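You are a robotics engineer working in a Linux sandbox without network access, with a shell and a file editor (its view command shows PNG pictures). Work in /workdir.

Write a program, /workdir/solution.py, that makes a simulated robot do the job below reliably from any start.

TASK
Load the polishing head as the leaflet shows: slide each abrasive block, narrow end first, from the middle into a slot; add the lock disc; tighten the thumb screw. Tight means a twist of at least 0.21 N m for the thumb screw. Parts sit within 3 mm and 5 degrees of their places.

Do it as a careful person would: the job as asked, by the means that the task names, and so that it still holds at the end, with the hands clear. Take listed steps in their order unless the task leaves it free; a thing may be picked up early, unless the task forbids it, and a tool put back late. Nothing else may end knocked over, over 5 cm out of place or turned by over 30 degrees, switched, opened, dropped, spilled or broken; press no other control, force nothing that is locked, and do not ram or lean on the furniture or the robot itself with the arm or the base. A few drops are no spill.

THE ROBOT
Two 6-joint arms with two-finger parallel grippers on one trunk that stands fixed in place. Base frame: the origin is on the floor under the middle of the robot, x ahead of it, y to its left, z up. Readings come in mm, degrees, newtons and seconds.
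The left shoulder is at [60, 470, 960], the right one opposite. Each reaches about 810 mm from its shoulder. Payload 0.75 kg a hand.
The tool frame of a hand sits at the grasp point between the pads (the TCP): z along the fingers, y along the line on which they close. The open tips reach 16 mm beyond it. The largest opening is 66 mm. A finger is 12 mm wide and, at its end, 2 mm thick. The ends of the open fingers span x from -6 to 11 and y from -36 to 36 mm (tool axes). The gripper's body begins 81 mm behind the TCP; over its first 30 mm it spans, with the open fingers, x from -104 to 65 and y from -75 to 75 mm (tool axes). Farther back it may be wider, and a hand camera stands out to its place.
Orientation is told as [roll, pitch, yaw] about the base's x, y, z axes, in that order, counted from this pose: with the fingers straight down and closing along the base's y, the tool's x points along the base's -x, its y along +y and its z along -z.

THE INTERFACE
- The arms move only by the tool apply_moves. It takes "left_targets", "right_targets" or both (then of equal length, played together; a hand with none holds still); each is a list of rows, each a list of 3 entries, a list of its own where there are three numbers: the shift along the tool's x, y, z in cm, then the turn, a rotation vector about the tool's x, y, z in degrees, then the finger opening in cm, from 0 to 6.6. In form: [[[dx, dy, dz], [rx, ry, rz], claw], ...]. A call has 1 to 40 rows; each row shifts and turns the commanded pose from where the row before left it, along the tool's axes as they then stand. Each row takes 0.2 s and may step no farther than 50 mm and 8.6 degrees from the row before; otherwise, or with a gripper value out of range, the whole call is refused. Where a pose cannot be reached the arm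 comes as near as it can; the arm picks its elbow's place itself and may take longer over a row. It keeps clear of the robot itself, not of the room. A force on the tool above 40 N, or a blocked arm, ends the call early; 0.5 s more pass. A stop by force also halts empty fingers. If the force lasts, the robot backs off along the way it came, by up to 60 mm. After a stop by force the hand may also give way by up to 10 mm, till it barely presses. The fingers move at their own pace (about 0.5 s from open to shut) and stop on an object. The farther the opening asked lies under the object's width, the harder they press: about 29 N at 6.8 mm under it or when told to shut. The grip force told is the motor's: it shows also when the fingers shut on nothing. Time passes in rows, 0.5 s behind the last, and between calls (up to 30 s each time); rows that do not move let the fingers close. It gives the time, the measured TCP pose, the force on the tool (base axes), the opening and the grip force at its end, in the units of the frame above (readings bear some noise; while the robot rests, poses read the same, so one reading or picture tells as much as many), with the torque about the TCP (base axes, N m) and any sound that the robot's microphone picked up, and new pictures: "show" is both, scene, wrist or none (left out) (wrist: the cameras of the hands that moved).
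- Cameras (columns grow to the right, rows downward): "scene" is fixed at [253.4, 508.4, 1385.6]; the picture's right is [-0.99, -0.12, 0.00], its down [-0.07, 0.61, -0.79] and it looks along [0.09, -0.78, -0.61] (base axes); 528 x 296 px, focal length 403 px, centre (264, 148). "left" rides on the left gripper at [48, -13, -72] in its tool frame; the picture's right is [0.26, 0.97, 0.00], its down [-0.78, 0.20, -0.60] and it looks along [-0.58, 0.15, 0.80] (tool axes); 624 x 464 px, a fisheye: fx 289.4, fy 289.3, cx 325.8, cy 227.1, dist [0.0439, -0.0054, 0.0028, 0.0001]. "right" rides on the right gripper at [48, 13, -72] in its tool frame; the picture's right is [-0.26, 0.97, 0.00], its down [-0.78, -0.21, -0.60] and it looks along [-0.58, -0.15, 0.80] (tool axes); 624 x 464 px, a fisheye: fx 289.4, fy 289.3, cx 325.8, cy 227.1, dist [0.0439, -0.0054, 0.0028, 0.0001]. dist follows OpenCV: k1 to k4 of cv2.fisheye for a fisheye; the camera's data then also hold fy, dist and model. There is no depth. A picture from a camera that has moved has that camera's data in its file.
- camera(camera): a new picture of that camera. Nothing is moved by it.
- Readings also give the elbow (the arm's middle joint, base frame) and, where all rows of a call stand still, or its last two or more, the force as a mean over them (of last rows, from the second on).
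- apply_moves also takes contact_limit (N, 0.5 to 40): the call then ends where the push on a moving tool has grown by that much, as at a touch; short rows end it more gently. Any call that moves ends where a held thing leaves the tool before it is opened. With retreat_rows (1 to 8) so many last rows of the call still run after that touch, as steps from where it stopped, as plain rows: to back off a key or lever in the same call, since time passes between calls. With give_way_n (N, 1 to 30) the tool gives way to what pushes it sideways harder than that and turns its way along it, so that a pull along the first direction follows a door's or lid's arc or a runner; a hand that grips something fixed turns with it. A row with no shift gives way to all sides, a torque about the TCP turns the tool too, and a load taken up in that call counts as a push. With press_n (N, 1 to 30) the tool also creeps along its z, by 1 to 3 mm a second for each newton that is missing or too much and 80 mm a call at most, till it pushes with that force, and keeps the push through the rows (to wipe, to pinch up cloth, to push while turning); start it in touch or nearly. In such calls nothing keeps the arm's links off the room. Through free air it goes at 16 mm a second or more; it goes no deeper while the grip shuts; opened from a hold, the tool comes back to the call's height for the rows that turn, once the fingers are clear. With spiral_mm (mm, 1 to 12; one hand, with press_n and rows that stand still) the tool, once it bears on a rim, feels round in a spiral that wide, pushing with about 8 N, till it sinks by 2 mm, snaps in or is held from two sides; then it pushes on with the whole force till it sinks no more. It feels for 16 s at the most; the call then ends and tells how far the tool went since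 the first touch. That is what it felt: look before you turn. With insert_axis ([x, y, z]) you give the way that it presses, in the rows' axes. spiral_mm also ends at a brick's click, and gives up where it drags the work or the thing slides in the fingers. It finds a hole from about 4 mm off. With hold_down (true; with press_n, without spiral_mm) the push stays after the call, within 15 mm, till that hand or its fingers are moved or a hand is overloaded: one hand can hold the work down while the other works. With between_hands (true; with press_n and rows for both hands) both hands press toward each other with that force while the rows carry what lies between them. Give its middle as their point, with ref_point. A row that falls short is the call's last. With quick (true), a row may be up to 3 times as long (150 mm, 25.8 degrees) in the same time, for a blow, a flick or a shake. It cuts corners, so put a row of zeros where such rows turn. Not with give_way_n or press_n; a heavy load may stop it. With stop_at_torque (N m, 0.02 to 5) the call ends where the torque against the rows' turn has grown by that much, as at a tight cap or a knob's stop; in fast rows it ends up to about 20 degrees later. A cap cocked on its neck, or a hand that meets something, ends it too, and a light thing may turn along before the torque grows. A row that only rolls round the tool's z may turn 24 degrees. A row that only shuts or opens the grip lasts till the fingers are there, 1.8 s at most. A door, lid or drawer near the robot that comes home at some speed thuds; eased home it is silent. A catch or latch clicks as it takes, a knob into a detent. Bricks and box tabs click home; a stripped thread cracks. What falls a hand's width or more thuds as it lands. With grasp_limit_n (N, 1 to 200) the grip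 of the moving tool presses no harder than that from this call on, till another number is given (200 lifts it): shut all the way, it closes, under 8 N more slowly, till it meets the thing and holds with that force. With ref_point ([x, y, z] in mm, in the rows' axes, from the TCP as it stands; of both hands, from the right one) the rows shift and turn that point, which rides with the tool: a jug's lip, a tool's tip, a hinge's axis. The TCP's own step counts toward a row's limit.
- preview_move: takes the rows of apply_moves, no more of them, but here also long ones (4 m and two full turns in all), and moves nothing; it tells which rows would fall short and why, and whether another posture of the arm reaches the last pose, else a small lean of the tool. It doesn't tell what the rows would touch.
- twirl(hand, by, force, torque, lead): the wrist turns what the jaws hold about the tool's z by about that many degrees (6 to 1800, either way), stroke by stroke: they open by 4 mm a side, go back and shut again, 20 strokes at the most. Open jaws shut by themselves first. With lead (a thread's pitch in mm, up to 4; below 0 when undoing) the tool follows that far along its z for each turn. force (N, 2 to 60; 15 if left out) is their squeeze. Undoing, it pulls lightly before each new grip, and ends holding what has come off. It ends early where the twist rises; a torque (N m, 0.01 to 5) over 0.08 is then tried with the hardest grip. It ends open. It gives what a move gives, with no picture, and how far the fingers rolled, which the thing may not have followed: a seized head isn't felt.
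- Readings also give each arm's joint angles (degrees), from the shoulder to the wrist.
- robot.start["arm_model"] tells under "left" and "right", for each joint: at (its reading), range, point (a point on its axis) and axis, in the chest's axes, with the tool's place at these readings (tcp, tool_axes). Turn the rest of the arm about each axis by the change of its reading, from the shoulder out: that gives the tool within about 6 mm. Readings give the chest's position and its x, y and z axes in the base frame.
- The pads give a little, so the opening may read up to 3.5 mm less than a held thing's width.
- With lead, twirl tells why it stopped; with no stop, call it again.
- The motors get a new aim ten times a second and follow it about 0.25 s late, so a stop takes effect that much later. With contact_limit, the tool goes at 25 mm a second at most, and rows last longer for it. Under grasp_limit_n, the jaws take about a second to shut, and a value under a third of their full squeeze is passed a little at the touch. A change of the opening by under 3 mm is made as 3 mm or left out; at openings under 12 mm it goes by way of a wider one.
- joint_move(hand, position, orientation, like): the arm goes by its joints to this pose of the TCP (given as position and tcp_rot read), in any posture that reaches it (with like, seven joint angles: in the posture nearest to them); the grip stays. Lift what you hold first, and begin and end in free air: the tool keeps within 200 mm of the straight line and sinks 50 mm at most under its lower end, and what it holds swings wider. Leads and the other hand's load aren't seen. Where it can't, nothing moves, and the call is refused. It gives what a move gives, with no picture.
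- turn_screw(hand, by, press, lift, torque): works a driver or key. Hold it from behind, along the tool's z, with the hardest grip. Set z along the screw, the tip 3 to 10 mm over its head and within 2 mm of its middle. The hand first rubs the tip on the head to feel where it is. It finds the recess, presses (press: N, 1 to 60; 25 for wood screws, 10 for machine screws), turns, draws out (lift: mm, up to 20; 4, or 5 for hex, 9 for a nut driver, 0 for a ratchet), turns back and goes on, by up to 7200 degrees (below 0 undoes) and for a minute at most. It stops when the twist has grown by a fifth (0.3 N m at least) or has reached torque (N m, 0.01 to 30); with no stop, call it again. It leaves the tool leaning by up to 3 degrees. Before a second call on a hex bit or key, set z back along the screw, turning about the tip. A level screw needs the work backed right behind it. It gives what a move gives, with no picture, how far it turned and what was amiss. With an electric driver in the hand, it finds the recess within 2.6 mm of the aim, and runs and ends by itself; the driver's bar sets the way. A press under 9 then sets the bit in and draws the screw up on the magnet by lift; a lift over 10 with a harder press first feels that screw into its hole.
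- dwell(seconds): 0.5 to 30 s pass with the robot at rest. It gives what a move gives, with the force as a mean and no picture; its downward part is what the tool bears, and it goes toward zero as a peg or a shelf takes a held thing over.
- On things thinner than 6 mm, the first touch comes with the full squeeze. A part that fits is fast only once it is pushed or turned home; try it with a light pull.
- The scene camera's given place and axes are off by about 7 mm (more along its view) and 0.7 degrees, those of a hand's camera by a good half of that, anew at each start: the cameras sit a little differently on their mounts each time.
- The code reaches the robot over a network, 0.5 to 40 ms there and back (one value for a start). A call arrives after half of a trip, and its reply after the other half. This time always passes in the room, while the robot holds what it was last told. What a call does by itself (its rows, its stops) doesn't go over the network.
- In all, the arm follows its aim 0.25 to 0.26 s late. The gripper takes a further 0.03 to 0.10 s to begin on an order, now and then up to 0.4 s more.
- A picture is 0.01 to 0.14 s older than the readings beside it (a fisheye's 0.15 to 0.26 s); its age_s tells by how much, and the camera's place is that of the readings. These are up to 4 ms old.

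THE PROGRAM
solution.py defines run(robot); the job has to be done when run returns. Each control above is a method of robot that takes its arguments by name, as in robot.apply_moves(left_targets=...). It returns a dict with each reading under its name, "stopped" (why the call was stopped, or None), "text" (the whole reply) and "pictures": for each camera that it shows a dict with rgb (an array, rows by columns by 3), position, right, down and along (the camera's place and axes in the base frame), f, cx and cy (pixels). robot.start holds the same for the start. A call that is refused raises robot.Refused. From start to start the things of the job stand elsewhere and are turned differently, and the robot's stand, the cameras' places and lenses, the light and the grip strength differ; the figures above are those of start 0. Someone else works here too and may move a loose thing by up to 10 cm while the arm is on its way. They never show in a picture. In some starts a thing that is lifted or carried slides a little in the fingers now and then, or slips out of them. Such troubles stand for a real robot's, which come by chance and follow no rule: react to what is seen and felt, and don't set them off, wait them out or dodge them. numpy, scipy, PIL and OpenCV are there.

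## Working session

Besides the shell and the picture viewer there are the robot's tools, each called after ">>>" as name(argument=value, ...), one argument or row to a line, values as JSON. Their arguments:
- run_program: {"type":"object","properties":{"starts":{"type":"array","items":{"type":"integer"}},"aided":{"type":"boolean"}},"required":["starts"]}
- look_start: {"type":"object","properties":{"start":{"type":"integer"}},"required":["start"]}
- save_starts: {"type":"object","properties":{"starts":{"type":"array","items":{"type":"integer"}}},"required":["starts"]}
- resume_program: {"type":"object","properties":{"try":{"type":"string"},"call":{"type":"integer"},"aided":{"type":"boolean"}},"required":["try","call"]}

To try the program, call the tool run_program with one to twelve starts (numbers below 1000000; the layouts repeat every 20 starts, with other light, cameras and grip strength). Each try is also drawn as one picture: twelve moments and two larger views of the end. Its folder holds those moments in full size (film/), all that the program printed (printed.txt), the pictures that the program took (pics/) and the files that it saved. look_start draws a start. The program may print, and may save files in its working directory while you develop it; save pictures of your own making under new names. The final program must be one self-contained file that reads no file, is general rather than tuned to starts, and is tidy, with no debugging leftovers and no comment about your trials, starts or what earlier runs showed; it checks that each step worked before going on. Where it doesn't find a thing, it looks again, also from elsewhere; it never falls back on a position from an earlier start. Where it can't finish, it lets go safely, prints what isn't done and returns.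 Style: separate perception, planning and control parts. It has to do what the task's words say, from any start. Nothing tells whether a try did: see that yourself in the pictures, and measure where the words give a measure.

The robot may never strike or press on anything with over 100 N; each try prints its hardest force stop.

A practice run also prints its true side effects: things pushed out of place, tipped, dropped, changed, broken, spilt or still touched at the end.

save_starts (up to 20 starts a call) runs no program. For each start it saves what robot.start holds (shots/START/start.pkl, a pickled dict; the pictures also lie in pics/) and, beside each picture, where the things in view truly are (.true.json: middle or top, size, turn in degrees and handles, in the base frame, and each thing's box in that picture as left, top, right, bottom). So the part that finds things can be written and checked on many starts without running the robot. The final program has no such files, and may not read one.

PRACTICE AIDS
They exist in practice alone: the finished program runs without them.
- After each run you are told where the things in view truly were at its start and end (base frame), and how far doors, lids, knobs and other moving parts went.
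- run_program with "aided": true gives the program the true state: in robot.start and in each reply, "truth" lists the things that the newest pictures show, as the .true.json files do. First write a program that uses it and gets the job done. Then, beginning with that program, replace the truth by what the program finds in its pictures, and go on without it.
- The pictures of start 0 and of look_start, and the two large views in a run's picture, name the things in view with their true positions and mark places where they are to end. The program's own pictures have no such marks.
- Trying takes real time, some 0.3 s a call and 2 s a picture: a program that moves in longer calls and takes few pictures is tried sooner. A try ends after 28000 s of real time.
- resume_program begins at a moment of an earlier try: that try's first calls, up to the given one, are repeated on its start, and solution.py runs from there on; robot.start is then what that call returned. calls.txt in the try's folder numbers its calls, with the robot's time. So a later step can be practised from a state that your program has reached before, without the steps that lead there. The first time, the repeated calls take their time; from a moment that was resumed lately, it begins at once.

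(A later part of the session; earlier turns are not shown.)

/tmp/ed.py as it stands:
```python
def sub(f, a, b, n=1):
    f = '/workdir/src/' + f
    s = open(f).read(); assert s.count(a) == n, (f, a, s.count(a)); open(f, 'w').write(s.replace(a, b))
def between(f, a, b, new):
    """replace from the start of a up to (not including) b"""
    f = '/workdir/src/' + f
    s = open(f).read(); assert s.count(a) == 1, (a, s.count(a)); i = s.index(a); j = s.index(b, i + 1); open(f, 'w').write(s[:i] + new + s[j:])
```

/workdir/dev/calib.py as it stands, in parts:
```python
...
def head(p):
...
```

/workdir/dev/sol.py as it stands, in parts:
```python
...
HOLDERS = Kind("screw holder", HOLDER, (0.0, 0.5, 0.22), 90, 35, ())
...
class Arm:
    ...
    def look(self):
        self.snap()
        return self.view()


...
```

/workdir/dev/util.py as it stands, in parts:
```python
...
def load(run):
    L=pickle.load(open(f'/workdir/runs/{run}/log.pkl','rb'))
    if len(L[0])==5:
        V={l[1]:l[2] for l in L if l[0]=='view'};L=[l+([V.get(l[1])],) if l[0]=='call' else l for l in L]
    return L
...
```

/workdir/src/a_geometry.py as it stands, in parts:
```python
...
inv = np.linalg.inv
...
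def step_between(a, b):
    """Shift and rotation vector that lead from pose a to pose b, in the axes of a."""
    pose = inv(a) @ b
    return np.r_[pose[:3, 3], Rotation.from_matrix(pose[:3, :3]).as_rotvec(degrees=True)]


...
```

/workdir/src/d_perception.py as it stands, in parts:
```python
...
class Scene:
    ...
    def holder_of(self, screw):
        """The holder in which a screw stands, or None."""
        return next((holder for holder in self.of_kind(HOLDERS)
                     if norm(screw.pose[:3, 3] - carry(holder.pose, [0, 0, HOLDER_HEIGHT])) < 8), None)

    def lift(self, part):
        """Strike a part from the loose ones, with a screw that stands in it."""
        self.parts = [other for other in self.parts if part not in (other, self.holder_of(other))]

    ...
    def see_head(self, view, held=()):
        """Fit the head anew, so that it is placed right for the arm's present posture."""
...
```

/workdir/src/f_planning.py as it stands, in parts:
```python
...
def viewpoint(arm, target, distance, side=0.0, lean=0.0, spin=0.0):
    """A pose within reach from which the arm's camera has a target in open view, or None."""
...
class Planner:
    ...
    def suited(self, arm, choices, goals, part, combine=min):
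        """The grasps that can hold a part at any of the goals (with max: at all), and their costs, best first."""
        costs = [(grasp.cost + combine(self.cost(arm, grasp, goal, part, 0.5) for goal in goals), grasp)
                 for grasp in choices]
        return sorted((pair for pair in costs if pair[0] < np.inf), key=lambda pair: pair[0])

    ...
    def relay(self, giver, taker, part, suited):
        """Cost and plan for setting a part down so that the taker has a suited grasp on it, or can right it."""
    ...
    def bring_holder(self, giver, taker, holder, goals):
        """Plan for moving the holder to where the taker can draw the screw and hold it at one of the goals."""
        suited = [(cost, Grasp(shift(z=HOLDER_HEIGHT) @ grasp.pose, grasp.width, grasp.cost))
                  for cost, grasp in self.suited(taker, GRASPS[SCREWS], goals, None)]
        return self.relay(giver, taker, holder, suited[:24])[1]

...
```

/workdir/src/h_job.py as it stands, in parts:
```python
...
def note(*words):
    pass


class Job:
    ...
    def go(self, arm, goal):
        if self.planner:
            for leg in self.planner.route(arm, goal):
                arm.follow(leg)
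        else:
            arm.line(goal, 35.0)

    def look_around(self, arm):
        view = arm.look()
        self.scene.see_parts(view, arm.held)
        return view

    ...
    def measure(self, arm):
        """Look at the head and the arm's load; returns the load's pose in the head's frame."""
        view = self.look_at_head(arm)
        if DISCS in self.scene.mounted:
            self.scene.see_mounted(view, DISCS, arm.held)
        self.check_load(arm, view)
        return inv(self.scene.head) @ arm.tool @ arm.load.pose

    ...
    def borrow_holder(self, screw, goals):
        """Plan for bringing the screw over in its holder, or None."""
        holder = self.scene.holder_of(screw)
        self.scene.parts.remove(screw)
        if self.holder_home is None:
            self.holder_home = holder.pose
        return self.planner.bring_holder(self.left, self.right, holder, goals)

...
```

```bash
cd /workdir; cat src/g_control.py
```

```text
# ======================================================================================
# Control
# ======================================================================================

class Setback(Exception):
    """A step did not work out; it may work at another try."""


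class Friction:
    """Kalman filter for how far the joints trail their command.

    A moving joint trails by the centre of its dead band plus or minus half its width. The
    filter also corrects the commanded pose, which is known only roughly after a stop.
    """

    CENTRE = np.array([0, -0.5, 0.2, 0.2, -0.2, 0])
    SCATTER = np.array([0.08, 0.15, 0.25, 0.15, 0.25, 0.2])

    def __init__(self):
        self.centre = self.CENTRE
        self.half = np.array([0.25, 0.75, 0.3, 0.12, 0.1, 0.25])
        self.covariance = np.diag(np.r_[np.zeros(6), np.full(6, 0.3), 0.3 * self.half] ** 2)

    def lead(self, directions):
        return self.centre + directions * self.half

    def doubt_command(self, jacobian, degrees=0.5):
        self.covariance[:6], self.covariance[:, :6] = 0, 0
        self.covariance[:6, :6] = degrees ** 2 * jacobian @ jacobian.T

    def doubt_load(self):
        self.covariance[6:12, 6:12] += np.diag([0, 0.5, 0.3, 0.1, 0.1, 0]) ** 2

    def learn(self, jacobian, trail, directions, travel):
        """Take in the trail after a free move; returns the correction of the commanded pose."""
        drift = np.r_[np.zeros(6), np.full(6, min(0.03 + 0.01 * travel, 0.25)), np.full(6, 0.005)]
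        self.covariance += np.diag(drift ** 2)
        moved = directions != 0
        slopes = np.c_[-inv(jacobian), np.eye(6), np.diag(directions)][moved]
        surprise = (trail - self.lead(directions))[moved]

        def variance():
            return slopes @ self.covariance @ slopes.T + np.diag(self.SCATTER[moved] ** 2)

        if (surprise ** 2 > np.maximum(16 * variance().diagonal(), 4)).any():
            note("  surprise", surprise)
            self.doubt_command(jacobian, np.abs(surprise).max())
        gain = self.covariance @ slopes.T @ inv(variance())
        change = gain @ surprise
        self.covariance -= gain @ slopes @ self.covariance
        self.centre = np.clip(self.centre + change[6:12], self.CENTRE - 2.5, self.CENTRE + 2.5)
        self.half = np.clip(self.half + change[12:], 0.02, 1.5)
        return nudge(change[:6])


@dataclass
class Load:
    """What a hand holds: a part, its pose in the tool frame, and its width between the pads."""
    part: Part
    pose: np.ndarray
    width: float


class Arm:
    """One arm with its camera. Poses and joint angles are true ones: readings plus offsets."""

    def __init__(self, robot, hand):
        self.robot, self.hand, self.chain = robot, hand, Chain(hand)
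        self.load = None
        self.offsets = np.zeros(6)
        self.friction = Friction()
        self.picture = robot.start["pictures"][hand]
        self.lens = Lens(self.picture)
        self.mount = None
        self.reply = robot.start
        self.opening = self.ajar = FULL_OPENING
        self.restart_command()

    @property
    def reading(self):
        pose = shift(*self.reply[f"{self.hand}_position"])
        pose[:3, :3] = Rotation.from_euler("xyz", self.reply[f"{self.hand}_tcp_rot"], degrees=True).as_matrix()
        return self.chain.inverse(pose @ DOWN @ inv(TCP_IN_TOOL))

    @property
    def joints(self):
        return self.reading + self.offsets

    @property
    def tool(self):
        return self.chain.forward(self.joints)

    @property
    def width(self):
        return self.reply[f"{self.hand}_gripper_width"]

    @property
    def twist(self):
        """Torque that the wrist gives about the tool's z, the joint's own friction included."""
        return -self.tool[:3, 2] @ self.reply[f"{self.hand}_wrist_torque"]

    def slack(self, tool):
        """Degrees left to the nearest joint limit or to the trunk at a pose; negative if out of reach."""
        joints = self.chain.inverse(tool) - self.offsets
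        return min((joints - Chain.LOW).min(), (Chain.HIGH - joints).min(), trunk_room(tool) / 2 - 4)

    def restart_command(self):
        self.command = self.chain.forward(self.reading + self.friction.centre)
        self.friction.doubt_command(self.chain.jacobian(self.reading))

    def send(self, commands, pause, **options):
        """Run the commanded poses as rows, then stand still for pause rows."""
        steps = []
        for goal in commands:
            at, to = self.command @ TCP_IN_TOOL, goal @ TCP_IN_TOOL
            whole = step_between(at, to)
            for parts in range(int(max(norm(whole[:3]) / 48, norm(whole[3:]) / 8.4)) + 1, 0, -1):
                steps.append(step_between(at, to) / parts)
                at = at @ nudge(steps[-1])
            self.command = goal
        rows = [[list(step[:3] / 10), list(step[3:]), self.opening / 10] for step in steps + [np.zeros(6)] * pause]
        short = False
        for first in range(0, len(rows), 40):
            try:
                self.reply = self.robot.apply_moves(**{f"{self.hand}_targets": rows[first:first + 40]}, **options)
            except self.robot.Refused as refusal:
                self.restart_command()
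                raise Setback(f"a move of the {self.hand} arm was refused: {refusal}")
            if self.reply["stopped"]:
                self.restart_command()
                raise Setback(f"the {self.hand} arm was stopped: {self.reply['stopped']}")
            short |= "out of reach" in self.reply["text"]
        if short:
            self.restart_command()

    def follow(self, path, push=None, **options):
        """Run a path of joint angles, each joint led by its dead band.

        In touch with something, push is how far the command lies beyond the path.
        """
        start = self.joints
        at, directions, commands = start.copy(), np.zeros(6), []

        def command(joints):
            if push is not None:
                joints = self.chain.inverse(shift(*push) @ self.chain.forward(joints))
            aim = joints - self.offsets + self.friction.lead(directions)
            return self.chain.forward(np.clip(aim, Chain.LOW - (2, 2, 7, 2, 4, 3), Chain.HIGH + 2))

        for joints in path:
            moving = np.abs(joints - at) > 0.025
            fresh = (moving & (directions == 0)).any()
            directions[moving] = np.sign(joints - at)[moving]
            if fresh:
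                commands.append(command(at))
            at[moving] = joints[moving]
            commands.append(command(joints))
        self.send(commands, 1, **options)
        if push is None:
            crept = self.joints - start
            directions = np.where((directions == 0) & (np.abs(crept) > 0.1), np.sign(crept), directions)
            aim = self.chain.inverse(self.command)
            self.command = self.friction.learn(self.chain.jacobian(aim), aim - self.reading, directions,
                                               np.abs(crept).max()) @ self.command

    def line(self, goal, pace=25.0, push=None):
        self.follow([self.chain.inverse(tool) for tool in straight(self.tool, goal, pace)], push)

    def settle(self, goal, within, weights=(1, 1, 0.6, 1, 1, 1)):
        """Close in on a goal by the readings. Every joint that moves adds scatter, so few do."""
        for _ in range(8):
            joints, tool = self.joints, self.tool
            miss = step_between(tool, goal) * weights
            if norm(miss) < within:
                break
            slopes = np.array([step_between(tool, self.chain.forward(joints + 0.1 * axis)) * weights / 0.1
                               for axis in np.eye(6)]).T
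            steps = [np.linalg.lstsq(slopes * used, miss, rcond=None)[0] * used for used in product((0, 1), repeat=6)]
            step = min(steps[1:], key=lambda step: norm(slopes @ step - miss) ** 2
                       + 0.06 ** 2 * norm(slopes[:, step != 0]) ** 2 + 0.05 * norm(step) ** 2)
            self.follow([joints + 0.6 * step, joints + step])

    def relax(self):
        """Take the load off the motors where the arm stands."""
        self.follow([self.joints], push=np.zeros(3))

    def open(self, opening=None):
        """Open the fingers so far, or as far as they were open before."""
        self.opening = self.ajar = float(opening or self.ajar)
        self.send([], 2)

    def shut(self, force=200):
        self.opening = 0.0
        self.send([], 2, grasp_limit_n=force)

    def snap(self):
        self.send([], 1, show="wrist")
        self.picture = self.reply["pictures"][self.hand]
        return self.picture

    @property
    def held(self):
        """The load as a body in the base frame, in a list."""
        return [(self.load.part.kind.shape, self.tool @ self.load.pose)] if self.load else []

    def view(self):
        return View(self.lens, self.picture, self.tool, self.mount, self.width)

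    def look(self):
        self.snap()
        return self.view()


class Wrist:
    """Turns a knob with a grasp on it, and feels the twist."""

    SEATED, ENOUGH, AIM = 0.11, 0.27, 0.35    # N m
    RUNNING_GRIP = 18                         # N; the pads slip before they can strain the thread

    def __init__(self, arm, grasp):
        self.arm, self.grasp = arm, grasp
        self.rolled = self.friction = self.hardest = 0.0

    def roll(self, angle, push=None):
        """Turn the hand clockwise about the knob's axis."""
        knob = self.arm.tool @ inv(self.grasp.pose)
        self.arm.follow([self.arm.chain.inverse(knob @ turn("z", -share * angle) @ self.grasp.pose)
                         for share in eased(abs(angle) / 8)], push)
        self.rolled += angle

    def feel_friction(self):
        """Read the wrist's own friction while the open hand turns."""
        readings = []
        for _ in range(8):
            self.roll(5)
            readings.append(self.arm.twist)
        self.friction = np.mean(readings[1:])
        note("  friction", np.array(readings))

    def feel_twist(self):
        """The twist on the knob; one that may mean something is read three times."""
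        readings = [self.arm.twist - self.friction]
        while readings[0] > self.SEATED and len(readings) < 3:
            self.arm.send([], 1)
            readings.append(self.arm.twist - self.friction)
        return np.mean(readings)

    def stroke(self, length):
        """Grip and turn: briskly while the screw runs free, in small but growing steps once it bears."""
        self.rolled, bearing, felt = 0.0, self.hardest > self.SEATED, [0.0]
        self.arm.shut(200 if bearing else self.RUNNING_GRIP)
        if abs(self.arm.width - self.grasp.width) > 4:
            raise Setback("the fingers did not shut on the knob")
        while self.rolled < length and max(felt) < self.AIM and sum(twist > self.ENOUGH for twist in felt) < 4:
            step = min(3 + 0.5 * sum(twist > self.SEATED for twist in felt), 8) if bearing else 25
            self.roll(min(step, length - self.rolled + 1), push=(0, 0, -1))
            felt.append(self.feel_twist())
            if bearing != (felt[-1] > self.SEATED):
                bearing = not bearing
                self.arm.shut(200 if bearing else self.RUNNING_GRIP)
        self.hardest = max(self.hardest, *felt)
        note("  stroke", np.array(felt), self.arm.width)
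```

```bash
cd /workdir; cat src/h_job.py
```

```text
# ======================================================================================
# The job
# ======================================================================================

def note(*words):
    pass


class Job:
    def __init__(self, robot):
        self.left, self.right = Arm(robot, "left"), Arm(robot, "right")
        self.scene = self.planner = None
        self.working = self.left
        self.calibrated = self.tight = False
        self.holder_home = None

    # ---- moving and looking ----

    def use(self, arm):
        """Move the other arm out of the way."""
        if self.working is not arm:
            self.go(self.working, rest_pose(self.working))
            self.working = arm
            arm.send([], 1)

    def go(self, arm, goal):
        if self.planner:
            for leg in self.planner.route(arm, goal):
                arm.follow(leg)
        else:
            arm.line(goal, 35.0)

    def look_around(self, arm):
        view = arm.look()
        self.scene.see_parts(view, arm.held)
        return view

    def first_sight(self):
        """Look down from above the workspace until the head is seen."""
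        arm = self.right
        self.use(arm)
        x, y, z = arm.chain.shoulder
        for ahead, across in ((340, 320), (420, 320), (300, 440), (420, 180), (260, 260)):
            self.go(arm, shift(x + ahead, y + across, z + 10) @ DOWN)
            pictures = [arm.picture, arm.snap()]
            arm.mount = find_mount(arm.lens, arm.hand, pictures, arm.width)
            fit = find_head(arm.view(), np.arange(z - 290, z - 100, 15))
            if fit:
                return fit.pose
        raise Setback("the polishing head was not found")

    def get_bearings(self):
        """Look at the head from several sides with each arm, and calibrate the arms by it."""
        head = self.first_sight()
        self.scene = Scene(shift(*head[:3, 3]) @ turn("z", yaw_of(head)))
        self.planner = Planner(self.scene)
        arms, sightings = {arm.hand: arm for arm in (self.right, self.left)}, []
        for hand, arm in arms.items():
            self.use(arm)
            pictures = [arm.picture]
            for stance in ((190, 35, 25, 0), (140, 0, 20, 70), (190, -35, 25, 0), (150, 0, 10, -70), (115, 0, 0, 0),
                           (230, 0, 30, 0), (170, 20, 10, 30), (170, -20, 10, -30)):
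                tool = viewpoint(arm, head[:3, 3], *stance)
                if tool is None or sum(sighting[0] == hand for sighting in sightings) == 5:
                    continue
                self.go(arm, tool)
                pictures.append(arm.snap())
                if arm.mount is None:
                    arm.mount = find_mount(arm.lens, hand, pictures, arm.width)
                view = arm.view()
                fit = find_head(view, head[2, 3] + np.array([-15, 0, 15]))
                if fit:
                    sightings.append((hand, arm.reading, inv(view.camera) @ fit.pose))
            if sum(sighting[0] == hand for sighting in sightings) < 3:
                raise Setback(f"the {hand} camera did not see the head well enough")
        offsets, mounts, head = calibrate({hand: arm.chain for hand, arm in arms.items()},
                                          {hand: arm.mount for hand, arm in arms.items()}, sightings)
        for hand, arm in arms.items():
            arm.offsets, arm.mount = offsets[hand], mounts[hand]
        self.scene = Scene(head)
        self.planner = Planner(self.scene)
        self.calibrated = True
        note("calibrated", offsets, head[:3, 3], yaw_of(head))
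        self.survey(self.all_found)

    def all_found(self):
        held = [arm.load.part for arm in (self.left, self.right) if arm.load]
        return all(sum(part.kind is kind for part in self.scene.parts + held) >= self.scene.loose(kind) for kind in KINDS)

    def survey(self, done):
        """Look round the head, in widening rounds, until done() says that enough has been seen."""
        rounds = [(200, bearing, 0) for bearing in (105, 150, 195, 240, 280)] + [(0, 0, 0)]
        rounds += [(270, bearing, spin) for spin in (40, -40) for bearing in (280, 245, 210, 175, 140, 105, 80)]
        for radius, bearing, spin in rounds:
            if done():
                return True
            target = self.scene.head[:3, 3] + carry(turn("z", bearing), [radius, 0, -PLATE_HEIGHT])
            arm = self.left if target[1] > 0 else self.right
            tool = viewpoint(arm, target, 210, spin=spin)
            if tool is not None:
                self.use(arm)
                self.go(arm, tool)
                self.look_around(arm)
        return done()

    def look_at_head(self, arm):
        view = arm.look()
        if not self.scene.see_head(view, arm.held):
            raise Setback("the head is not in sight")
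        return view

    def check_load(self, arm, view):
        """Measure anew how the hand holds its load."""
        load = arm.load
        if abs(arm.width - load.width) > 6:
            raise Setback(f"the {load.part.kind.name} has left the fingers")
        fit = find_held(view, load.part.kind.shape, load.pose, self.scene.bodies())
        note("  held", step_between(load.pose, inv(view.tool) @ fit.pose), round(fit.score, 2), fit.count, arm.width)
        if fit.score > 0.35:
            load.pose = inv(view.tool) @ fit.pose

    def measure(self, arm):
        """Look at the head and the arm's load; returns the load's pose in the head's frame."""
        view = self.look_at_head(arm)
        if DISCS in self.scene.mounted:
            self.scene.see_mounted(view, DISCS, arm.held)
        self.check_load(arm, view)
        return inv(self.scene.head) @ arm.tool @ arm.load.pose

    def looks_at_head(self, arm):
        """Views of the head: from where the arm is, then from either side."""
        yield self.look_at_head(arm)
        for side in (25, -25):
            tool = viewpoint(arm, self.scene.head[:3, 3], 150, side, 20)
            if tool is not None:
                self.go(arm, tool)
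                yield self.look_at_head(arm)

    def locate(self, part, views):
        """Where a part stands on the head, in the head's frame, by the first of the views that shows it."""
        for view in views:
            seen = fit_part(view, part.kind, part.pose, self.scene.bodies(part))
            if seen:
                part.update(seen)
                return inv(self.scene.head) @ part.pose
        raise Setback(f"the {part.kind.name} is not where it should be")

    # ---- handling ----

    def take(self, plan):
        """Look closely, and shut the fingers on the part. False if the scene is not as planned."""
        arm, part, grasp = plan.arm, plan.part, plan.grasp
        note("take", arm.hand, part.kind.name, part.pose[:3, 3], round(yaw_of(part.pose)), "lead", round(part.lead, 2),
             "spin", round(yaw_of(grasp.pose @ DOWN)), "lean", round(tilt_of(grasp.pose @ DOWN)), plan.spot is not None and plan.spot[:2, 3])
        self.use(arm)
        self.go(arm, shift(z=HOVER) @ part.pose @ grasp.pose)
        arm.open(grasp.opening)
        for rise, within in ((HOVER, 15), (0, 5)):
            expected = part.pose
            view = self.look_around(arm) if rise else arm.look()
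            seen = part in self.scene.parts and fit_part(view, part.kind, part.pose, self.scene.bodies(part))
            if seen:
                part.update(seen)
            moved = step_between(expected, part.pose)
            note("  seen", bool(seen), moved, round(part.lead, 2))
            if not seen or norm(moved) > within or self.planner.cost(arm, grasp, part.pose, part, -1) == np.inf:
                if not rise:
                    arm.line(shift(z=HOVER) @ arm.tool)
                if not seen:
                    self.planner.failed.append(grasp)
                    self.scene.upset = True
                return False
            goal = part.pose @ grasp.pose
            if rise:
                arm.settle(shift(z=rise) @ goal, 4.0)
            if apart(arm.tool, goal) < 6:
                arm.line(goal, 15.0)
                arm.settle(goal, 1.5 if rise else 0.9)
            if apart(arm.tool, goal) > 5 or arm.tool[2, 3] > goal[2, 3] + 8:
                self.planner.failed.append(grasp)
                raise Setback(f"the hand did not get to the {part.kind.name}")
        arm.shut()
        held = inv(arm.tool) @ part.pose
        note("  shut", arm.width, step_between(inv(grasp.pose), held))
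        if abs(arm.width - grasp.width) > 5:
            self.planner.failed.append(grasp)
            raise Setback(f"the fingers did not shut on the {part.kind.name}")
        self.scene.lift(part)
        self.planner.failed.clear()
        arm.friction.doubt_load()
        arm.load = Load(part, shift(y=-carry(held, grasp.pose[:3, 3])[1]) @ held, arm.width)
        return True

    def release(self, arm):
        """Let go of the load where it is, and lift the hand clear. Returns the part."""
        part = arm.load.part
        part.pose = arm.tool @ arm.load.pose
        arm.relax()
        arm.load = None
        arm.open()
        arm.friction.doubt_load()
        self.scene.parts.append(part)
        arm.line(shift(z=HOVER) @ arm.tool, 15.0)
        return part

    def set_down(self, arm, spot):
        """Set the held part down at a pose on the table, and see how it has come to rest."""
        self.go(arm, shift(z=20) @ spot @ inv(arm.load.pose))
        self.check_load(arm, self.look_around(arm))
        goal = spot @ inv(arm.load.pose)
        if arm.slack(goal) < -1.5 or self.planner.clearance(goal, arm.width, load=arm.load) < -5:
            raise Setback("the place on the table cannot be used")
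        arm.line(goal, 6.0, push=(0, 0, -4))
        note("  down", step_between(goal, arm.tool))
        self.release(arm).pose = spot
        self.scene.upset |= bool(tilt_of(spot) > 1)
        self.look_around(arm)

    def put_aside(self, arm):
        """Set the held part down on any free spot, so that it can be taken anew."""
        spot = self.planner.lay_aside(arm, self.right)
        if spot is None:
            raise Setback("no place was found for the held part")
        self.set_down(arm, spot)

    def fetch(self, kind, takers, goals):
        """Get a part of a kind into a taker's hand; returns the arm and the handiest of the goals on the head."""
        scene, planner = self.scene, self.planner
        for _ in range(10):
            arm, poses = self.working, [scene.head @ goal for goal in goals]
            if arm.load:
                pose = planner.handiest(arm, poses) if arm in takers and arm.load.part.kind is kind else None
                if pose is not None:
                    return arm, inv(scene.head) @ pose
                self.put_aside(arm)
            if not self.survey(lambda: scene.of_kind(kind)):
                raise Setback(f"no {kind.name} was found")
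            parts = list(filter(scene.is_on_plate, scene.of_kind(kind))) or scene.of_kind(kind)
            plan = planner.fetch((self.left, self.right), takers, parts, poses)
            if plan is None and scene.holder_of(parts[0]):
                plan = self.borrow_holder(parts[0], poses)
            if plan is None:
                raise Setback(f"no {kind.name} is within reach")
            if self.take(plan) and plan.spot is not None:
                self.set_down(plan.arm, plan.spot)
        raise Setback(f"no {kind.name} could be taken")

    def borrow_holder(self, screw, goals):
        """Plan for bringing the screw over in its holder, or None."""
        holder = self.scene.holder_of(screw)
        self.scene.parts.remove(screw)
        if self.holder_home is None:
            self.holder_home = holder.pose
        return self.planner.bring_holder(self.left, self.right, holder, goals)

    def tool_for(self, arm, place):
        """The tool's pose that puts the arm's load at a place in the head's frame."""
        tool = self.scene.head @ place @ inv(arm.load.pose)
        if arm.slack(tool) < -2.5:
            raise Setback("the part lies in the fingers so that its place is out of reach")
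        return tool

    def hover(self, arm, place, height):
        """Carry the load to above a place on the head, and look."""
        self.go(arm, self.tool_for(arm, shift(z=height) @ place))
        note("  above", step_between(place, self.measure(arm)))

    def align(self, arm, place, across, upward=2.0, turned=2.0):
        """Bring the load to a place in the head's frame, by sight. Less is asked for at each further try."""
        for leeway in (1, 1, 1.2, 1.5, 2):
            goal = self.tool_for(arm, place)
            arm.line(goal, 8.0)
            arm.settle(goal, 0.7 * across * leeway)
            miss = step_between(place, self.measure(arm))
            note("  aligned", miss)
            if max(norm(miss[:2]) / across, abs(miss[2]) / upward, norm(miss[3:]) / turned) < leeway:
                return
        raise Setback("the part could not be lined up")

    # ---- the blocks ----

    def load_block(self):
        angle = next(angle for angle in slot_angles(self.scene.head) if angle not in self.scene.filled)
        for block, slot in product(self.scene.of_kind(BLOCKS), range(0, 360, 60)):
            if slot not in self.scene.filled and stands_before(inv(self.scene.head) @ block.pose, slot):
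                return self.slide_home(block, slot)
        return self.slide_home(self.place_block(angle), angle)

    def place_block(self, angle):
        """Stand a block in the middle of the head, with its narrow end toward a slot."""
        arm, place = self.fetch(BLOCKS, [self.right], [in_slot(angle, SLIDE_START)])
        self.hover(arm, place, 35)
        self.align(arm, shift(z=4) @ place, 1.8, 3, 3)
        arm.line(self.tool_for(arm, shift(z=-1.5) @ place), 3.0, push=(0, 0, 0))
        note("  down", step_between(place, inv(self.scene.head) @ arm.tool @ arm.load.pose))
        block = self.release(arm)
        block.pose, block.lead = self.scene.head @ place, 1.0
        return block

    def slide_home(self, block, angle):
        """Push a block that stands before or in its slot up to the stop."""
        arm, scene = self.right, self.scene
        radius = apart(block.pose, scene.head)
        ends = [scene.head @ in_slot(angle, r) for r in (radius - RUN_UP, SEAT_RADIUS + 3)]
        pushes = self.planner.suited(arm, PUSHES, ends, block, max)
        if not pushes:
            raise Setback("the slot is out of reach")
        push = pushes[0][1]
        note("  push", pushes[0][0], step_between(np.eye(4), push.pose @ DOWN))

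        def tool_at(radius, height=0.0):
            return scene.head @ in_slot(angle, radius, height) @ push.pose

        def see_radius():
            seen = self.locate(block, [self.look_at_head(arm)])
            note("  block", step_between(in_slot(angle, SEAT_RADIUS), seen))
            if not stands_before(seen, angle):
                raise Setback("the block does not stand in line with its slot")
            return norm(seen[:2, 3])

        self.use(arm)
        self.go(arm, tool_at(radius - RUN_UP, 35))
        arm.open(push.opening)
        radius = see_radius()
        for beyond in (3, 6, 9):
            if radius > SEAT_RADIUS - 1:
                break
            arm.settle(tool_at(radius - RUN_UP, 35), 2.5)
            arm.line(tool_at(radius - RUN_UP, 2), 10.0)
            arm.settle(tool_at(see_radius() - RUN_UP, 2), 1.8)
            arm.line(tool_at(SEAT_RADIUS + beyond, -1), 5.0, push=(0, 0, 0))
            note("  pushed", step_between(in_slot(angle, SEAT_RADIUS), inv(scene.head) @ arm.tool @ inv(push.pose)), arm.reply["right_force"])
            block.pose = scene.head @ in_slot(angle, SEAT_RADIUS - 1)
            arm.line(tool_at(SEAT_RADIUS - RUN_UP), 5.0)
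            arm.line(tool_at(SEAT_RADIUS - RUN_UP, 35), 12.0)
            radius = see_radius()
        if radius < SEAT_RADIUS - 1.5:
            raise Setback("the block did not slide home")
        scene.parts.remove(block)
        scene.filled += (angle,)

    # ---- the disc and the screw ----

    def add_disc(self):
        arm, place = self.fetch(DISCS, [self.right], any_way_round(np.eye(4)))
        self.hover(arm, place, 60)
        for height, across in ((42, 1.3), (32, 2.0), (10, 1.0), (0.5, 0.7)):
            self.align(arm, shift(z=height) @ place, across, 1.5)
        disc = self.release(arm)
        seen = self.locate(disc, self.looks_at_head(arm))
        note("  disc", step_between(place, seen))
        if norm(seen[:2, 3]) > 3 or seen[2, 3] > 2:
            raise Setback("the disc does not lie flat between the blocks")
        self.scene.parts.remove(disc)
        self.scene.mounted[DISCS] = seen

    def add_screw(self):
        """Stand the screw in the disc's hole."""
        scene = self.scene
        arm, place = self.fetch(SCREWS, [self.left, self.right], any_way_round(shift(z=SHANK_LENGTH + 6), 10))
        place = shift(z=-6) @ place

        def over_disc(height):
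            return shift(*scene.mounted[DISCS][:2, 3], height) @ place

        self.hover(arm, place, HUB_HEIGHT + 30)
        for dab, aside in enumerate([(0, 0)] * 6 + list(circle(1.6, 6))):
            if dab % 3 == 0:
                self.align(arm, over_disc(HUB_HEIGHT + 3), 1.2, turned=2.5)
            arm.line(self.tool_for(arm, shift(*aside) @ over_disc(HUB_HEIGHT - 9)), 3.0, push=(0, 0, 0))
            tip = carry(self.measure(arm), [0, 0, -SHANK_LENGTH])
            note("  tip", tip - scene.mounted[DISCS][:3, 3])
            if tip[2] < HUB_HEIGHT - 3:
                break
        else:
            raise Setback("the screw did not go into the disc's hole")
        arm.line(self.tool_for(arm, shift(z=-5) @ place), 4.0, push=(0, 0, 0))
        note("  down", step_between(place, self.measure(arm)))
        screw = self.release(arm)
        screw.pose = scene.head @ over_disc(0)
        seen = self.locate(screw, self.looks_at_head(arm))
        note("  screw", step_between(place, seen))
        if norm(seen[:2, 3]) > 4.5 or seen[2, 3] > SHANK_LENGTH + 3:
            raise Setback("the screw does not stand in the disc's hole")
        scene.parts.remove(screw)
        scene.mounted[SCREWS] = seen

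    def tighten(self):
        """Turn the knob clockwise, stroke by stroke, until the wrist feels it tight."""
        arm, scene = self.right, self.scene

        def knob():
            x, y, z = scene.head[:3, 3]
            return shift(x, y, z + scene.mounted[SCREWS][2, 3]) @ turn("z", bearing_of(arm, scene.head[:3, 3]))

        def find_knob():
            if not any(scene.see_mounted(view, SCREWS) for view in self.looks_at_head(arm)):
                del scene.mounted[SCREWS]
                raise Setback("the screw is not in its place")
            note("  knob", scene.mounted[SCREWS][:3, 3])

        grasp, half = self.planner.stroke(arm, knob())
        if grasp is None:
            raise Setback("the knob is out of reach")
        self.use(arm)
        self.go(arm, shift(z=HOVER) @ knob() @ turn("z", half) @ grasp.pose)
        arm.open(grasp.opening)
        wrist = Wrist(arm, grasp)
        wrist.feel_friction()
        wrist.roll(-wrist.rolled)
        find_knob()
        self.go(arm, knob() @ turn("z", half) @ grasp.pose)
        for _ in range(1500 // half):
            scene.see_mounted(self.look_at_head(arm), SCREWS)
            note("  knob", scene.mounted[SCREWS][:3, 3])
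            arm.settle(knob() @ turn("z", half) @ grasp.pose, 1.0)
            wrist.stroke(2 * half)
            arm.open()
            if wrist.hardest > Wrist.ENOUGH:
                break
            wrist.roll(-wrist.rolled)
        arm.line(shift(z=HOVER) @ arm.tool, 15.0)
        find_knob()
        if wrist.hardest < Wrist.ENOUGH or scene.mounted[SCREWS][2, 3] > HUB_HEIGHT + 3.5:
            raise Setback("the screw did not come tight on the disc")
        self.tight = True

    def return_holder(self):
        scene, home, arm = self.scene, self.holder_home, self.left
        if not self.survey(lambda: arm.load or scene.of_kind(HOLDERS)):
            raise Setback("the screw holder was not found")
        if not arm.load:
            holder = min(scene.of_kind(HOLDERS), key=lambda part: apart(part.pose, home))
            if apart(holder.pose, home) < 12 and abs(wrap(yaw_of(holder.pose) - yaw_of(home))) < 10:
                self.holder_home = None
                return
            suited = self.planner.suited(arm, GRASPS[HOLDERS], [home], holder)
            grasp = self.planner.best(arm, suited, holder.pose, holder)[1]
            if grasp is None or not self.take(Plan(arm, holder, grasp)):
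                raise Setback("the screw holder could not be taken")
        self.set_down(arm, home)

    # ---- the whole ----

    def open_steps(self):
        """What is still to do, in order: a description and a method for each step."""
        if not self.calibrated:
            return [("finding the head, and all that follows", self.get_bearings)]
        scene = self.scene
        steps = [("sliding a block into its slot", self.load_block)] * scene.loose(BLOCKS)
        steps += [("adding the lock disc", self.add_disc)] * scene.loose(DISCS)
        steps += [("setting in the thumb screw", self.add_screw)] * scene.loose(SCREWS)
        steps += [("tightening the thumb screw", self.tighten)] * (not self.tight)
        return steps + [("putting the screw holder back", self.return_holder)] * (self.holder_home is not None)

    def come_clear(self):
        """Open an empty hand, and lift it above the parts."""
        arm = self.working
        arm.send([], 3)
        if arm.load and abs(arm.width - arm.load.width) > 6:
            arm.load = None
            arm.friction.doubt_load()
        if not arm.load:
            arm.open()
        if self.calibrated:
            arm.line(shift(z=max(0.0, self.scene.table + 120 - arm.tool[2, 3])) @ arm.tool, 12.0)

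    def recover(self, setbacks):
        """Come clear after so many setbacks in a row, and see how things stand."""
        self.come_clear()
        if not self.calibrated:
            return
        arm, self.scene.upset = self.working, True
        self.look_around(arm)
        if arm.load and setbacks % 2 == 0:
            self.put_aside(arm)
        if not arm.load:
            self.survey(self.all_found)

    def work(self):
        setbacks = 0
        for _ in range(40):
            if setbacks > 6 or not self.open_steps():
                break
            try:
                if setbacks:
                    self.recover(setbacks)
                self.open_steps()[0][1]()
                self.scene.upset = any(tilt_of(part.pose) > 4 for part in self.scene.parts) or not self.all_found()
                setbacks = 0
            except Setback as setback:
                print(f"Setback: {setback}")
                setbacks += 1

    def withdraw(self):
        """Set down what is still held, and take the hands away."""
        arm = self.working
        for step in (self.come_clear, lambda: arm.load and self.put_aside(arm), lambda: self.go(arm, rest_pose(arm))):
            try:
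                step()
            except Setback as setback:
                print(f"Setback: {setback}")


def run(robot):
    job = Job(robot)
    job.work()
    job.withdraw()
    for description, _ in job.open_steps():
        print(f"Not done: {description}")
```

```bash
cd /workdir; cat dev/dbg.py; cat dev/resume.sh; cat dev/tr_rec.py dev/tr_go.py; ls runs | tail -20; cat dev/notes.py
```

```text
# ---- development only ----
import pickle, time
np.set_printoptions(suppress=True, linewidth=200, precision=2)
VERBOSE = False; LOG = []; JOB = []; STATES = {}; PENDING = [None]
KN = {k.name: k for k in KINDS}
def dump(job):
    if job.scene is None: return None
    S = job.scene
    d = dict(filled=S.filled, working=job.working and job.working.hand, head=S.head, table=S.table, mounted=[(k.name, b) for k, b in S.mounted.items()],
             parts=[(p.kind.name, p.pose, p.lead) for p in S.parts], places=list(S.places), job={k: v for k, v in vars(job).items() if k in ('calibrated', 'tight', 'holder_home')})
    for a in (job.left, job.right):
        d[a.hand] = dict(offsets=a.offsets, mount=a.mount, opening=a.opening, ajar=a.ajar, friction=dict(vars(a.friction)), lens=dict(vars(a.lens)), command=getattr(a, 'before', None) if getattr(a, 'before', None) is not None else a.command,
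                         load=a.load and (a.load.part.kind.name, a.load.pose, a.load.width))
    return pickle.dumps(d)
def restore(robot, blob):
    d = pickle.loads(blob)
    pics = robot.start.setdefault('pictures', {})
    for h in ('left', 'right'):
        if not pics.get(h): pics[h] = dict(f=289.4, fy=289.3, cx=325.8, cy=227.1, dist=[0, 0, 0, 0], rgb=np.ones((464, 624, 3), 'uint8'))
    job = Job(robot); S = job.scene = Scene(d['head']); job.planner = Planner(S); job.calibrated = True; vars(job).update(d.get('job', {}))
    S.table = d['table']; S.places = d['places']
    if 'job' in d:
        S.mounted = {KN[a]: b for a, b in d['mounted']}; S.parts = [Part(KN[a], b, lead=c) for a, b, c in d['parts']]; S.filled = d['filled']
    else:
        S.filled = d.get('filled') or tuple(round(yaw_of(b)) % 360 for a, b in d['mounted'])
        for a, b, c in d['parts']:
            S.parts += [Part(KN[a], b, lead=c)] if a in KN else [Part(HOLDERS, b), Part(SCREWS, b @ shift(z=28))]
    for a in (job.left, job.right):
        e = d[a.hand]; a.offsets, a.mount, a.opening, a.command = e['offsets'], e['mount'], e['opening'], e['command']; a.ajar = e.get('ajar', 60)
        vars(a.friction).update(e['friction']); vars(a.lens).update(e['lens'])
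        a.load = e['load'] and Load(Part(KN[e['load'][0]], np.eye(4)), *e['load'][1:])
        if d['working'] == a.hand: job.working = a
    return job
_init = Job.__init__
def _spy_init(self, robot):
    _init(self, robot); JOB[:] = [self]
Job.__init__ = _spy_init
class Spy:
    def __init__(s, robot):
        s._r = robot; s.n = 0; s.start = robot.start; s.Refused = robot.Refused; s.truth = robot.start.get('truth'); s.last = robot.start
    def __getattr__(s, name):
        f = getattr(s._r, name)
        def call(**kw):
            o = f(**kw); s.n += 1; s.last = o
            if o.get('truth'): s.truth = o['truth']
            if o.get('stopped'): print(f'  #{s.n} STOP', o['stopped'])
            for line in o['text'].splitlines():
                if line.startswith(('sound', 'heard', 'note')) or 'thud' in line or 'click' in line or 'crack' in line or 'short' in line: print(f'  #{s.n} TEXT', line[:200])
            LOG.append(('call', s.n, name, {k: v for k, v in kw.items() if 'targets' not in k}, {k: v for k, v in o.items() if k not in ('pictures', 'truth')}, list(o.get('pictures') or ())))
            if JOB: STATES[s.n - 1] = PENDING[0]
            return o
        def outer(**kw):
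            if JOB: PENDING[0] = dump(JOB[0])
            return call(**kw)
        return outer
_view = Arm.view
def _spy_view(self):
    v = _view(self); v.n = self.robot.n
    LOG.append(('view', self.robot.n, self.hand, v.tool, self.mount, self.width, self.reading, self.robot.truth))
    return v
Arm.view = _spy_view
_follow = Arm.follow
def _spy_follow(self, path, push=None, **kw):
    a = self.tool
    try: return _follow(self, path, push, **kw)
    finally:
        if len(path): LOG.append(('move', self.robot.n, self.hand, a, self.chain.forward(path[-1]), self.tool, push, dict(vars(self.friction))))
Arm.follow = _spy_follow
_see = Scene.see_head
def _spy_see(self, view, held=()):
    a = self.head; r = _see(self, view, held); LOG.append(('head', view.n, a, self.head, [f for f in FITS if f[2] > 20][-1:])); return r
FITS = []
_fit = View.fit
def _spy_fit(self, shape, *a, **k):
    f = _fit(self, shape, *a, **k); FITS[:] = [(round(f.score, 2), f.count, len(shape.solids))]; return f
View.fit = _spy_fit
Scene.see_head = _spy_see
_learn = Friction.learn
def _spy_learn(self, jacobian, trail, directions, travel):
    c = _learn(self, jacobian, trail, directions, travel)
    LOG.append(('learn', JOB[0].right.robot.n, 'right' if self is JOB[0].right.friction else 'left', jacobian, trail, directions, travel, c)); return c
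Friction.learn = _spy_learn
_run = run
def run(robot):
    import traceback
    spy = Spy(robot); t = time.process_time()
    try: globals().get('trial', _run)(spy)
    except Exception: print(traceback.format_exc()[-1200:])
    print('calls', spy.n, 'robot time', spy.last['time_s'], 'cpu', round(time.process_time() - t))
    STATES[spy.n] = dump(JOB[0]); pickle.dump(LOG, open('log.pkl', 'wb')); pickle.dump(STATES, open('states.pkl', 'wb'))
def note(*w):
    if w[0] == '!!' or VERBOSE: print(JOB[0].right.robot.n, ' '.join(str(x) for x in w))
    LOG.append(('note', ' '.join(str(x) for x in w)))
_Setback_init = Setback.__init__
def _sb(self, *a): Exception.__init__(self, *a); note('!!', *a)
Setback.__init__ = _sb

_send = Arm.send
def _spy_send(self, *a, **k):
    self.before = self.command
    try: return _send(self, *a, **k)
    finally: self.before = None
Arm.send = _spy_send
#!/bin/bash
# usage: resume.sh RUN CALL trialfile
cd /workdir; python - "$1" "$2" > dev/state.py <<'P'
import pickle,sys
print('STATE =',repr(pickle.load(open(f'/workdir/runs/{sys.argv[1]}/states.pkl','rb'))[int(sys.argv[2])]))
P
dev/build.sh dev/dbg.py dev/state.py "$3"
def trial(robot):
    job = restore(robot, STATE)
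    job.recover(1)
    job.work(); job.withdraw()
    for description, _ in job.open_steps(): print("Not done:", description)
def trial(robot):
    job = restore(robot, STATE)
    job.work(); job.withdraw()
    for description, _ in job.open_steps(): print("Not done:", description)
034_start3
035_start4
036_start3
037_start3
038_start5
039_start5
040_start5
041_start5
042_start18
042_start19
042_start20
042_start21
042_start28
042_start29
042_start30
042_start31
042_start32
042_start33
042_start34
042_start37
from util import *
import sys
run=sys.argv[1];a=int(sys.argv[2]) if len(sys.argv)>2 else 0;b=int(sys.argv[3]) if len(sys.argv)>3 else 9999
n=0
for l in load(run):
    if l[0]=='call': n=l[1]
    if not a<=n<=b: continue
    if l[0]=='note': print(n,l[1])
    if l[0]=='call' and l[4].get('stopped'): print(n,'STOP',l[4]['stopped'])
```

```bash
cd /tmp; cat > e8.py <<'E'
from ed import *
# holder home
sub('h_job.py', '''        self.scene.lift(part)
        self.planner.failed.clear()
''', '''        if part.kind is HOLDERS and self.holder_home is None:
            self.holder_home = part.pose
        self.scene.lift(part)
        self.planner.failed.clear()
''')
between('h_job.py', '    def borrow_holder(self', '    def tool_for', '')
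sub('h_job.py', '''                plan = self.borrow_holder(parts[0], poses)
''', '''                plan = planner.bring_holder(self.left, self.right, parts[0], poses)
''')
E
grep -n "holder" /workdir/src/f_planning.py; grep -n "def relay" -A3 /workdir/src/f_planning.py; cd /workdir/dev; python notes.py 042_start33 | grep -n -i "holder" | head -20; python notes.py 042_start30 | grep -n -i "holder" | head
```

```text
230:            if min(cost for cost, _ in plans) > suited[0][0] + 30 and not self.scene.holder_of(part):
237:    def bring_holder(self, giver, taker, holder, goals):
238:        """Plan for moving the holder to where the taker can draw the screw and hold it at one of the goals."""
241:        return self.relay(giver, taker, holder, suited[:24])[1]
186:    def relay(self, giver, taker, part, suited):
187-        """Cost and plan for setting a part down so that the taker has a suited grasp on it, or can right it."""
188-        kind = part.kind
189-        if kind is SCREWS or kind is BLOCKS and tilt_of(part.pose) > 45:
121:398 take left screw holder [478.48 134.67 717.08] 10 lead 0.0 spin 180 lean 0 [327.34 -18.76]
127:422 take left screw holder [477.07 144.2  717.76] 12 lead 0.0 spin 180 lean 0 [327.34 -18.76]
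163:602 take left screw holder [327.34 -18.76 717.14] 12 lead 0.0 spin 180 lean 0 False
159:539 take left screw holder [549.61 188.4  716.31] 74 lead 0.0 spin 0 lean 0 [395.95  12.06]
217:861 take left screw holder [405.32   9.64 716.99] 74 lead 0.0 spin 0 lean 0 False
```

```bash
cd /tmp; cat >> e8.py <<'E'
sub('f_planning.py', '''    def bring_holder(self, giver, taker, holder, goals):
        """Plan for moving the holder to where the taker can draw the screw and hold it at one of the goals."""''',
'''    def bring_holder(self, giver, taker, screw, goals):
        """Plan for moving a screw's holder to where the taker can draw the screw for one of the goals; or None."""''')
sub('f_planning.py', '''self.relay(giver, taker, holder, suited[:24])[1]''', '''self.relay(giver, taker, self.scene.holder_of(screw), suited[:24])[1]''')

# head search
sub('h_job.py', '''    def check_load(self, arm, view):''', '''    def look_for_head(self, arm):
        """Find the head again from farther off, in case it has been moved."""
        for side in (0, 35, -35):
            tool = viewpoint(arm, self.scene.head[:3, 3], 210, side, 15)
            if tool is not None:
                self.go(arm, tool)
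                if self.scene.see_head(arm.look(), arm.held):
                    return

    def check_load(self, arm, view):''')
sub('h_job.py', '''        self.look_around(arm)
        if arm.load and setbacks % 2 == 0:''', '''        self.look_around(arm)
        if setbacks % 2 == 0:
            self.look_for_head(arm)
        if arm.load and setbacks % 2 == 0:''')

# notes without side effects, one line each
sub('h_job.py', '''        note("  above", step_between(place, self.measure(arm)))
''', '''        self.measure(arm)
        note("  above", step_between(place, inv(self.scene.head) @ arm.tool @ arm.load.pose))
''')
sub('h_job.py', '''        note("  down", step_between(place, self.measure(arm)))
''', '''        note("  down", step_between(place, inv(self.scene.head) @ arm.tool @ arm.load.pose))
''')
sub('h_job.py', '''round(part.lead, 2),
             "spin",''', '''round(part.lead, 2), "spin",''')
E
python e8.py; cd /workdir; grep -n "note(" src/*.py | cut -c1-120; awk 'length > 120 {print FILENAME": "FNR": "length}' src/*.py
```

```text
src/g_control.py:46:            note("  surprise", surprise)
src/g_control.py:238:        note("  friction", np.array(readings))
src/g_control.py:262:        note("  stroke", np.array(felt), self.arm.width)
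src/h_job.py:5:def note(*words):
src/h_job.py:83:        note("calibrated", offsets, head[:3, 3], yaw_of(head))
src/h_job.py:127:        note("  held", step_between(load.pose, inv(view.tool) @ fit.pose), round(fit.score, 2), fit.cou
src/h_job.py:162:        note("take", arm.hand, part.kind.name, part.pose[:3, 3], round(yaw_of(part.pose)), "lead", roun
src/h_job.py:173:            note("  seen", bool(seen), moved, round(part.lead, 2))
src/h_job.py:192:        note("  shut", arm.width, step_between(inv(grasp.pose), held))
src/h_job.py:224:        note("  down", step_between(goal, arm.tool))
src/h_job.py:269:        note("  above", step_between(place, inv(self.scene.head) @ arm.tool @ arm.load.pose))
src/h_job.py:278:            note("  aligned", miss)
src/h_job.py:298:        note("  down", step_between(place, inv(self.scene.head) @ arm.tool @ arm.load.pose))
src/h_job.py:312:        note("  push", pushes[0][0], step_between(np.eye(4), push.pose @ DOWN))
src/h_job.py:319:            note("  block", step_between(in_slot(angle, SEAT_RADIUS), seen))
src/h_job.py:335:            note("  pushed", step_between(in_slot(angle, SEAT_RADIUS), inv(scene.head) @ arm.tool @ inv
src/h_job.py:354:        note("  disc", step_between(place, seen))
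src/h_job.py:375:            note("  tip", tip - scene.mounted[DISCS][:3, 3])
src/h_job.py:381:        note("  down", step_between(place, inv(self.scene.head) @ arm.tool @ arm.load.pose))
src/h_job.py:385:        note("  screw", step_between(place, seen))
src/h_job.py:403:            note("  knob", scene.mounted[SCREWS][:3, 3])
src/h_job.py:418:            note("  knob", scene.mounted[SCREWS][:3, 3])
src/b_shapes.py: 102: 121
src/d_perception.py: 269: 122
src/d_perception.py: 309: 121
src/d_perception.py: 328: 126
src/f_planning.py: 46: 124
src/f_planning.py: 190: 124
src/f_planning.py: 194: 122
src/h_job.py: 88: 122
src/h_job.py: 162: 248
src/h_job.py: 335: 142
```

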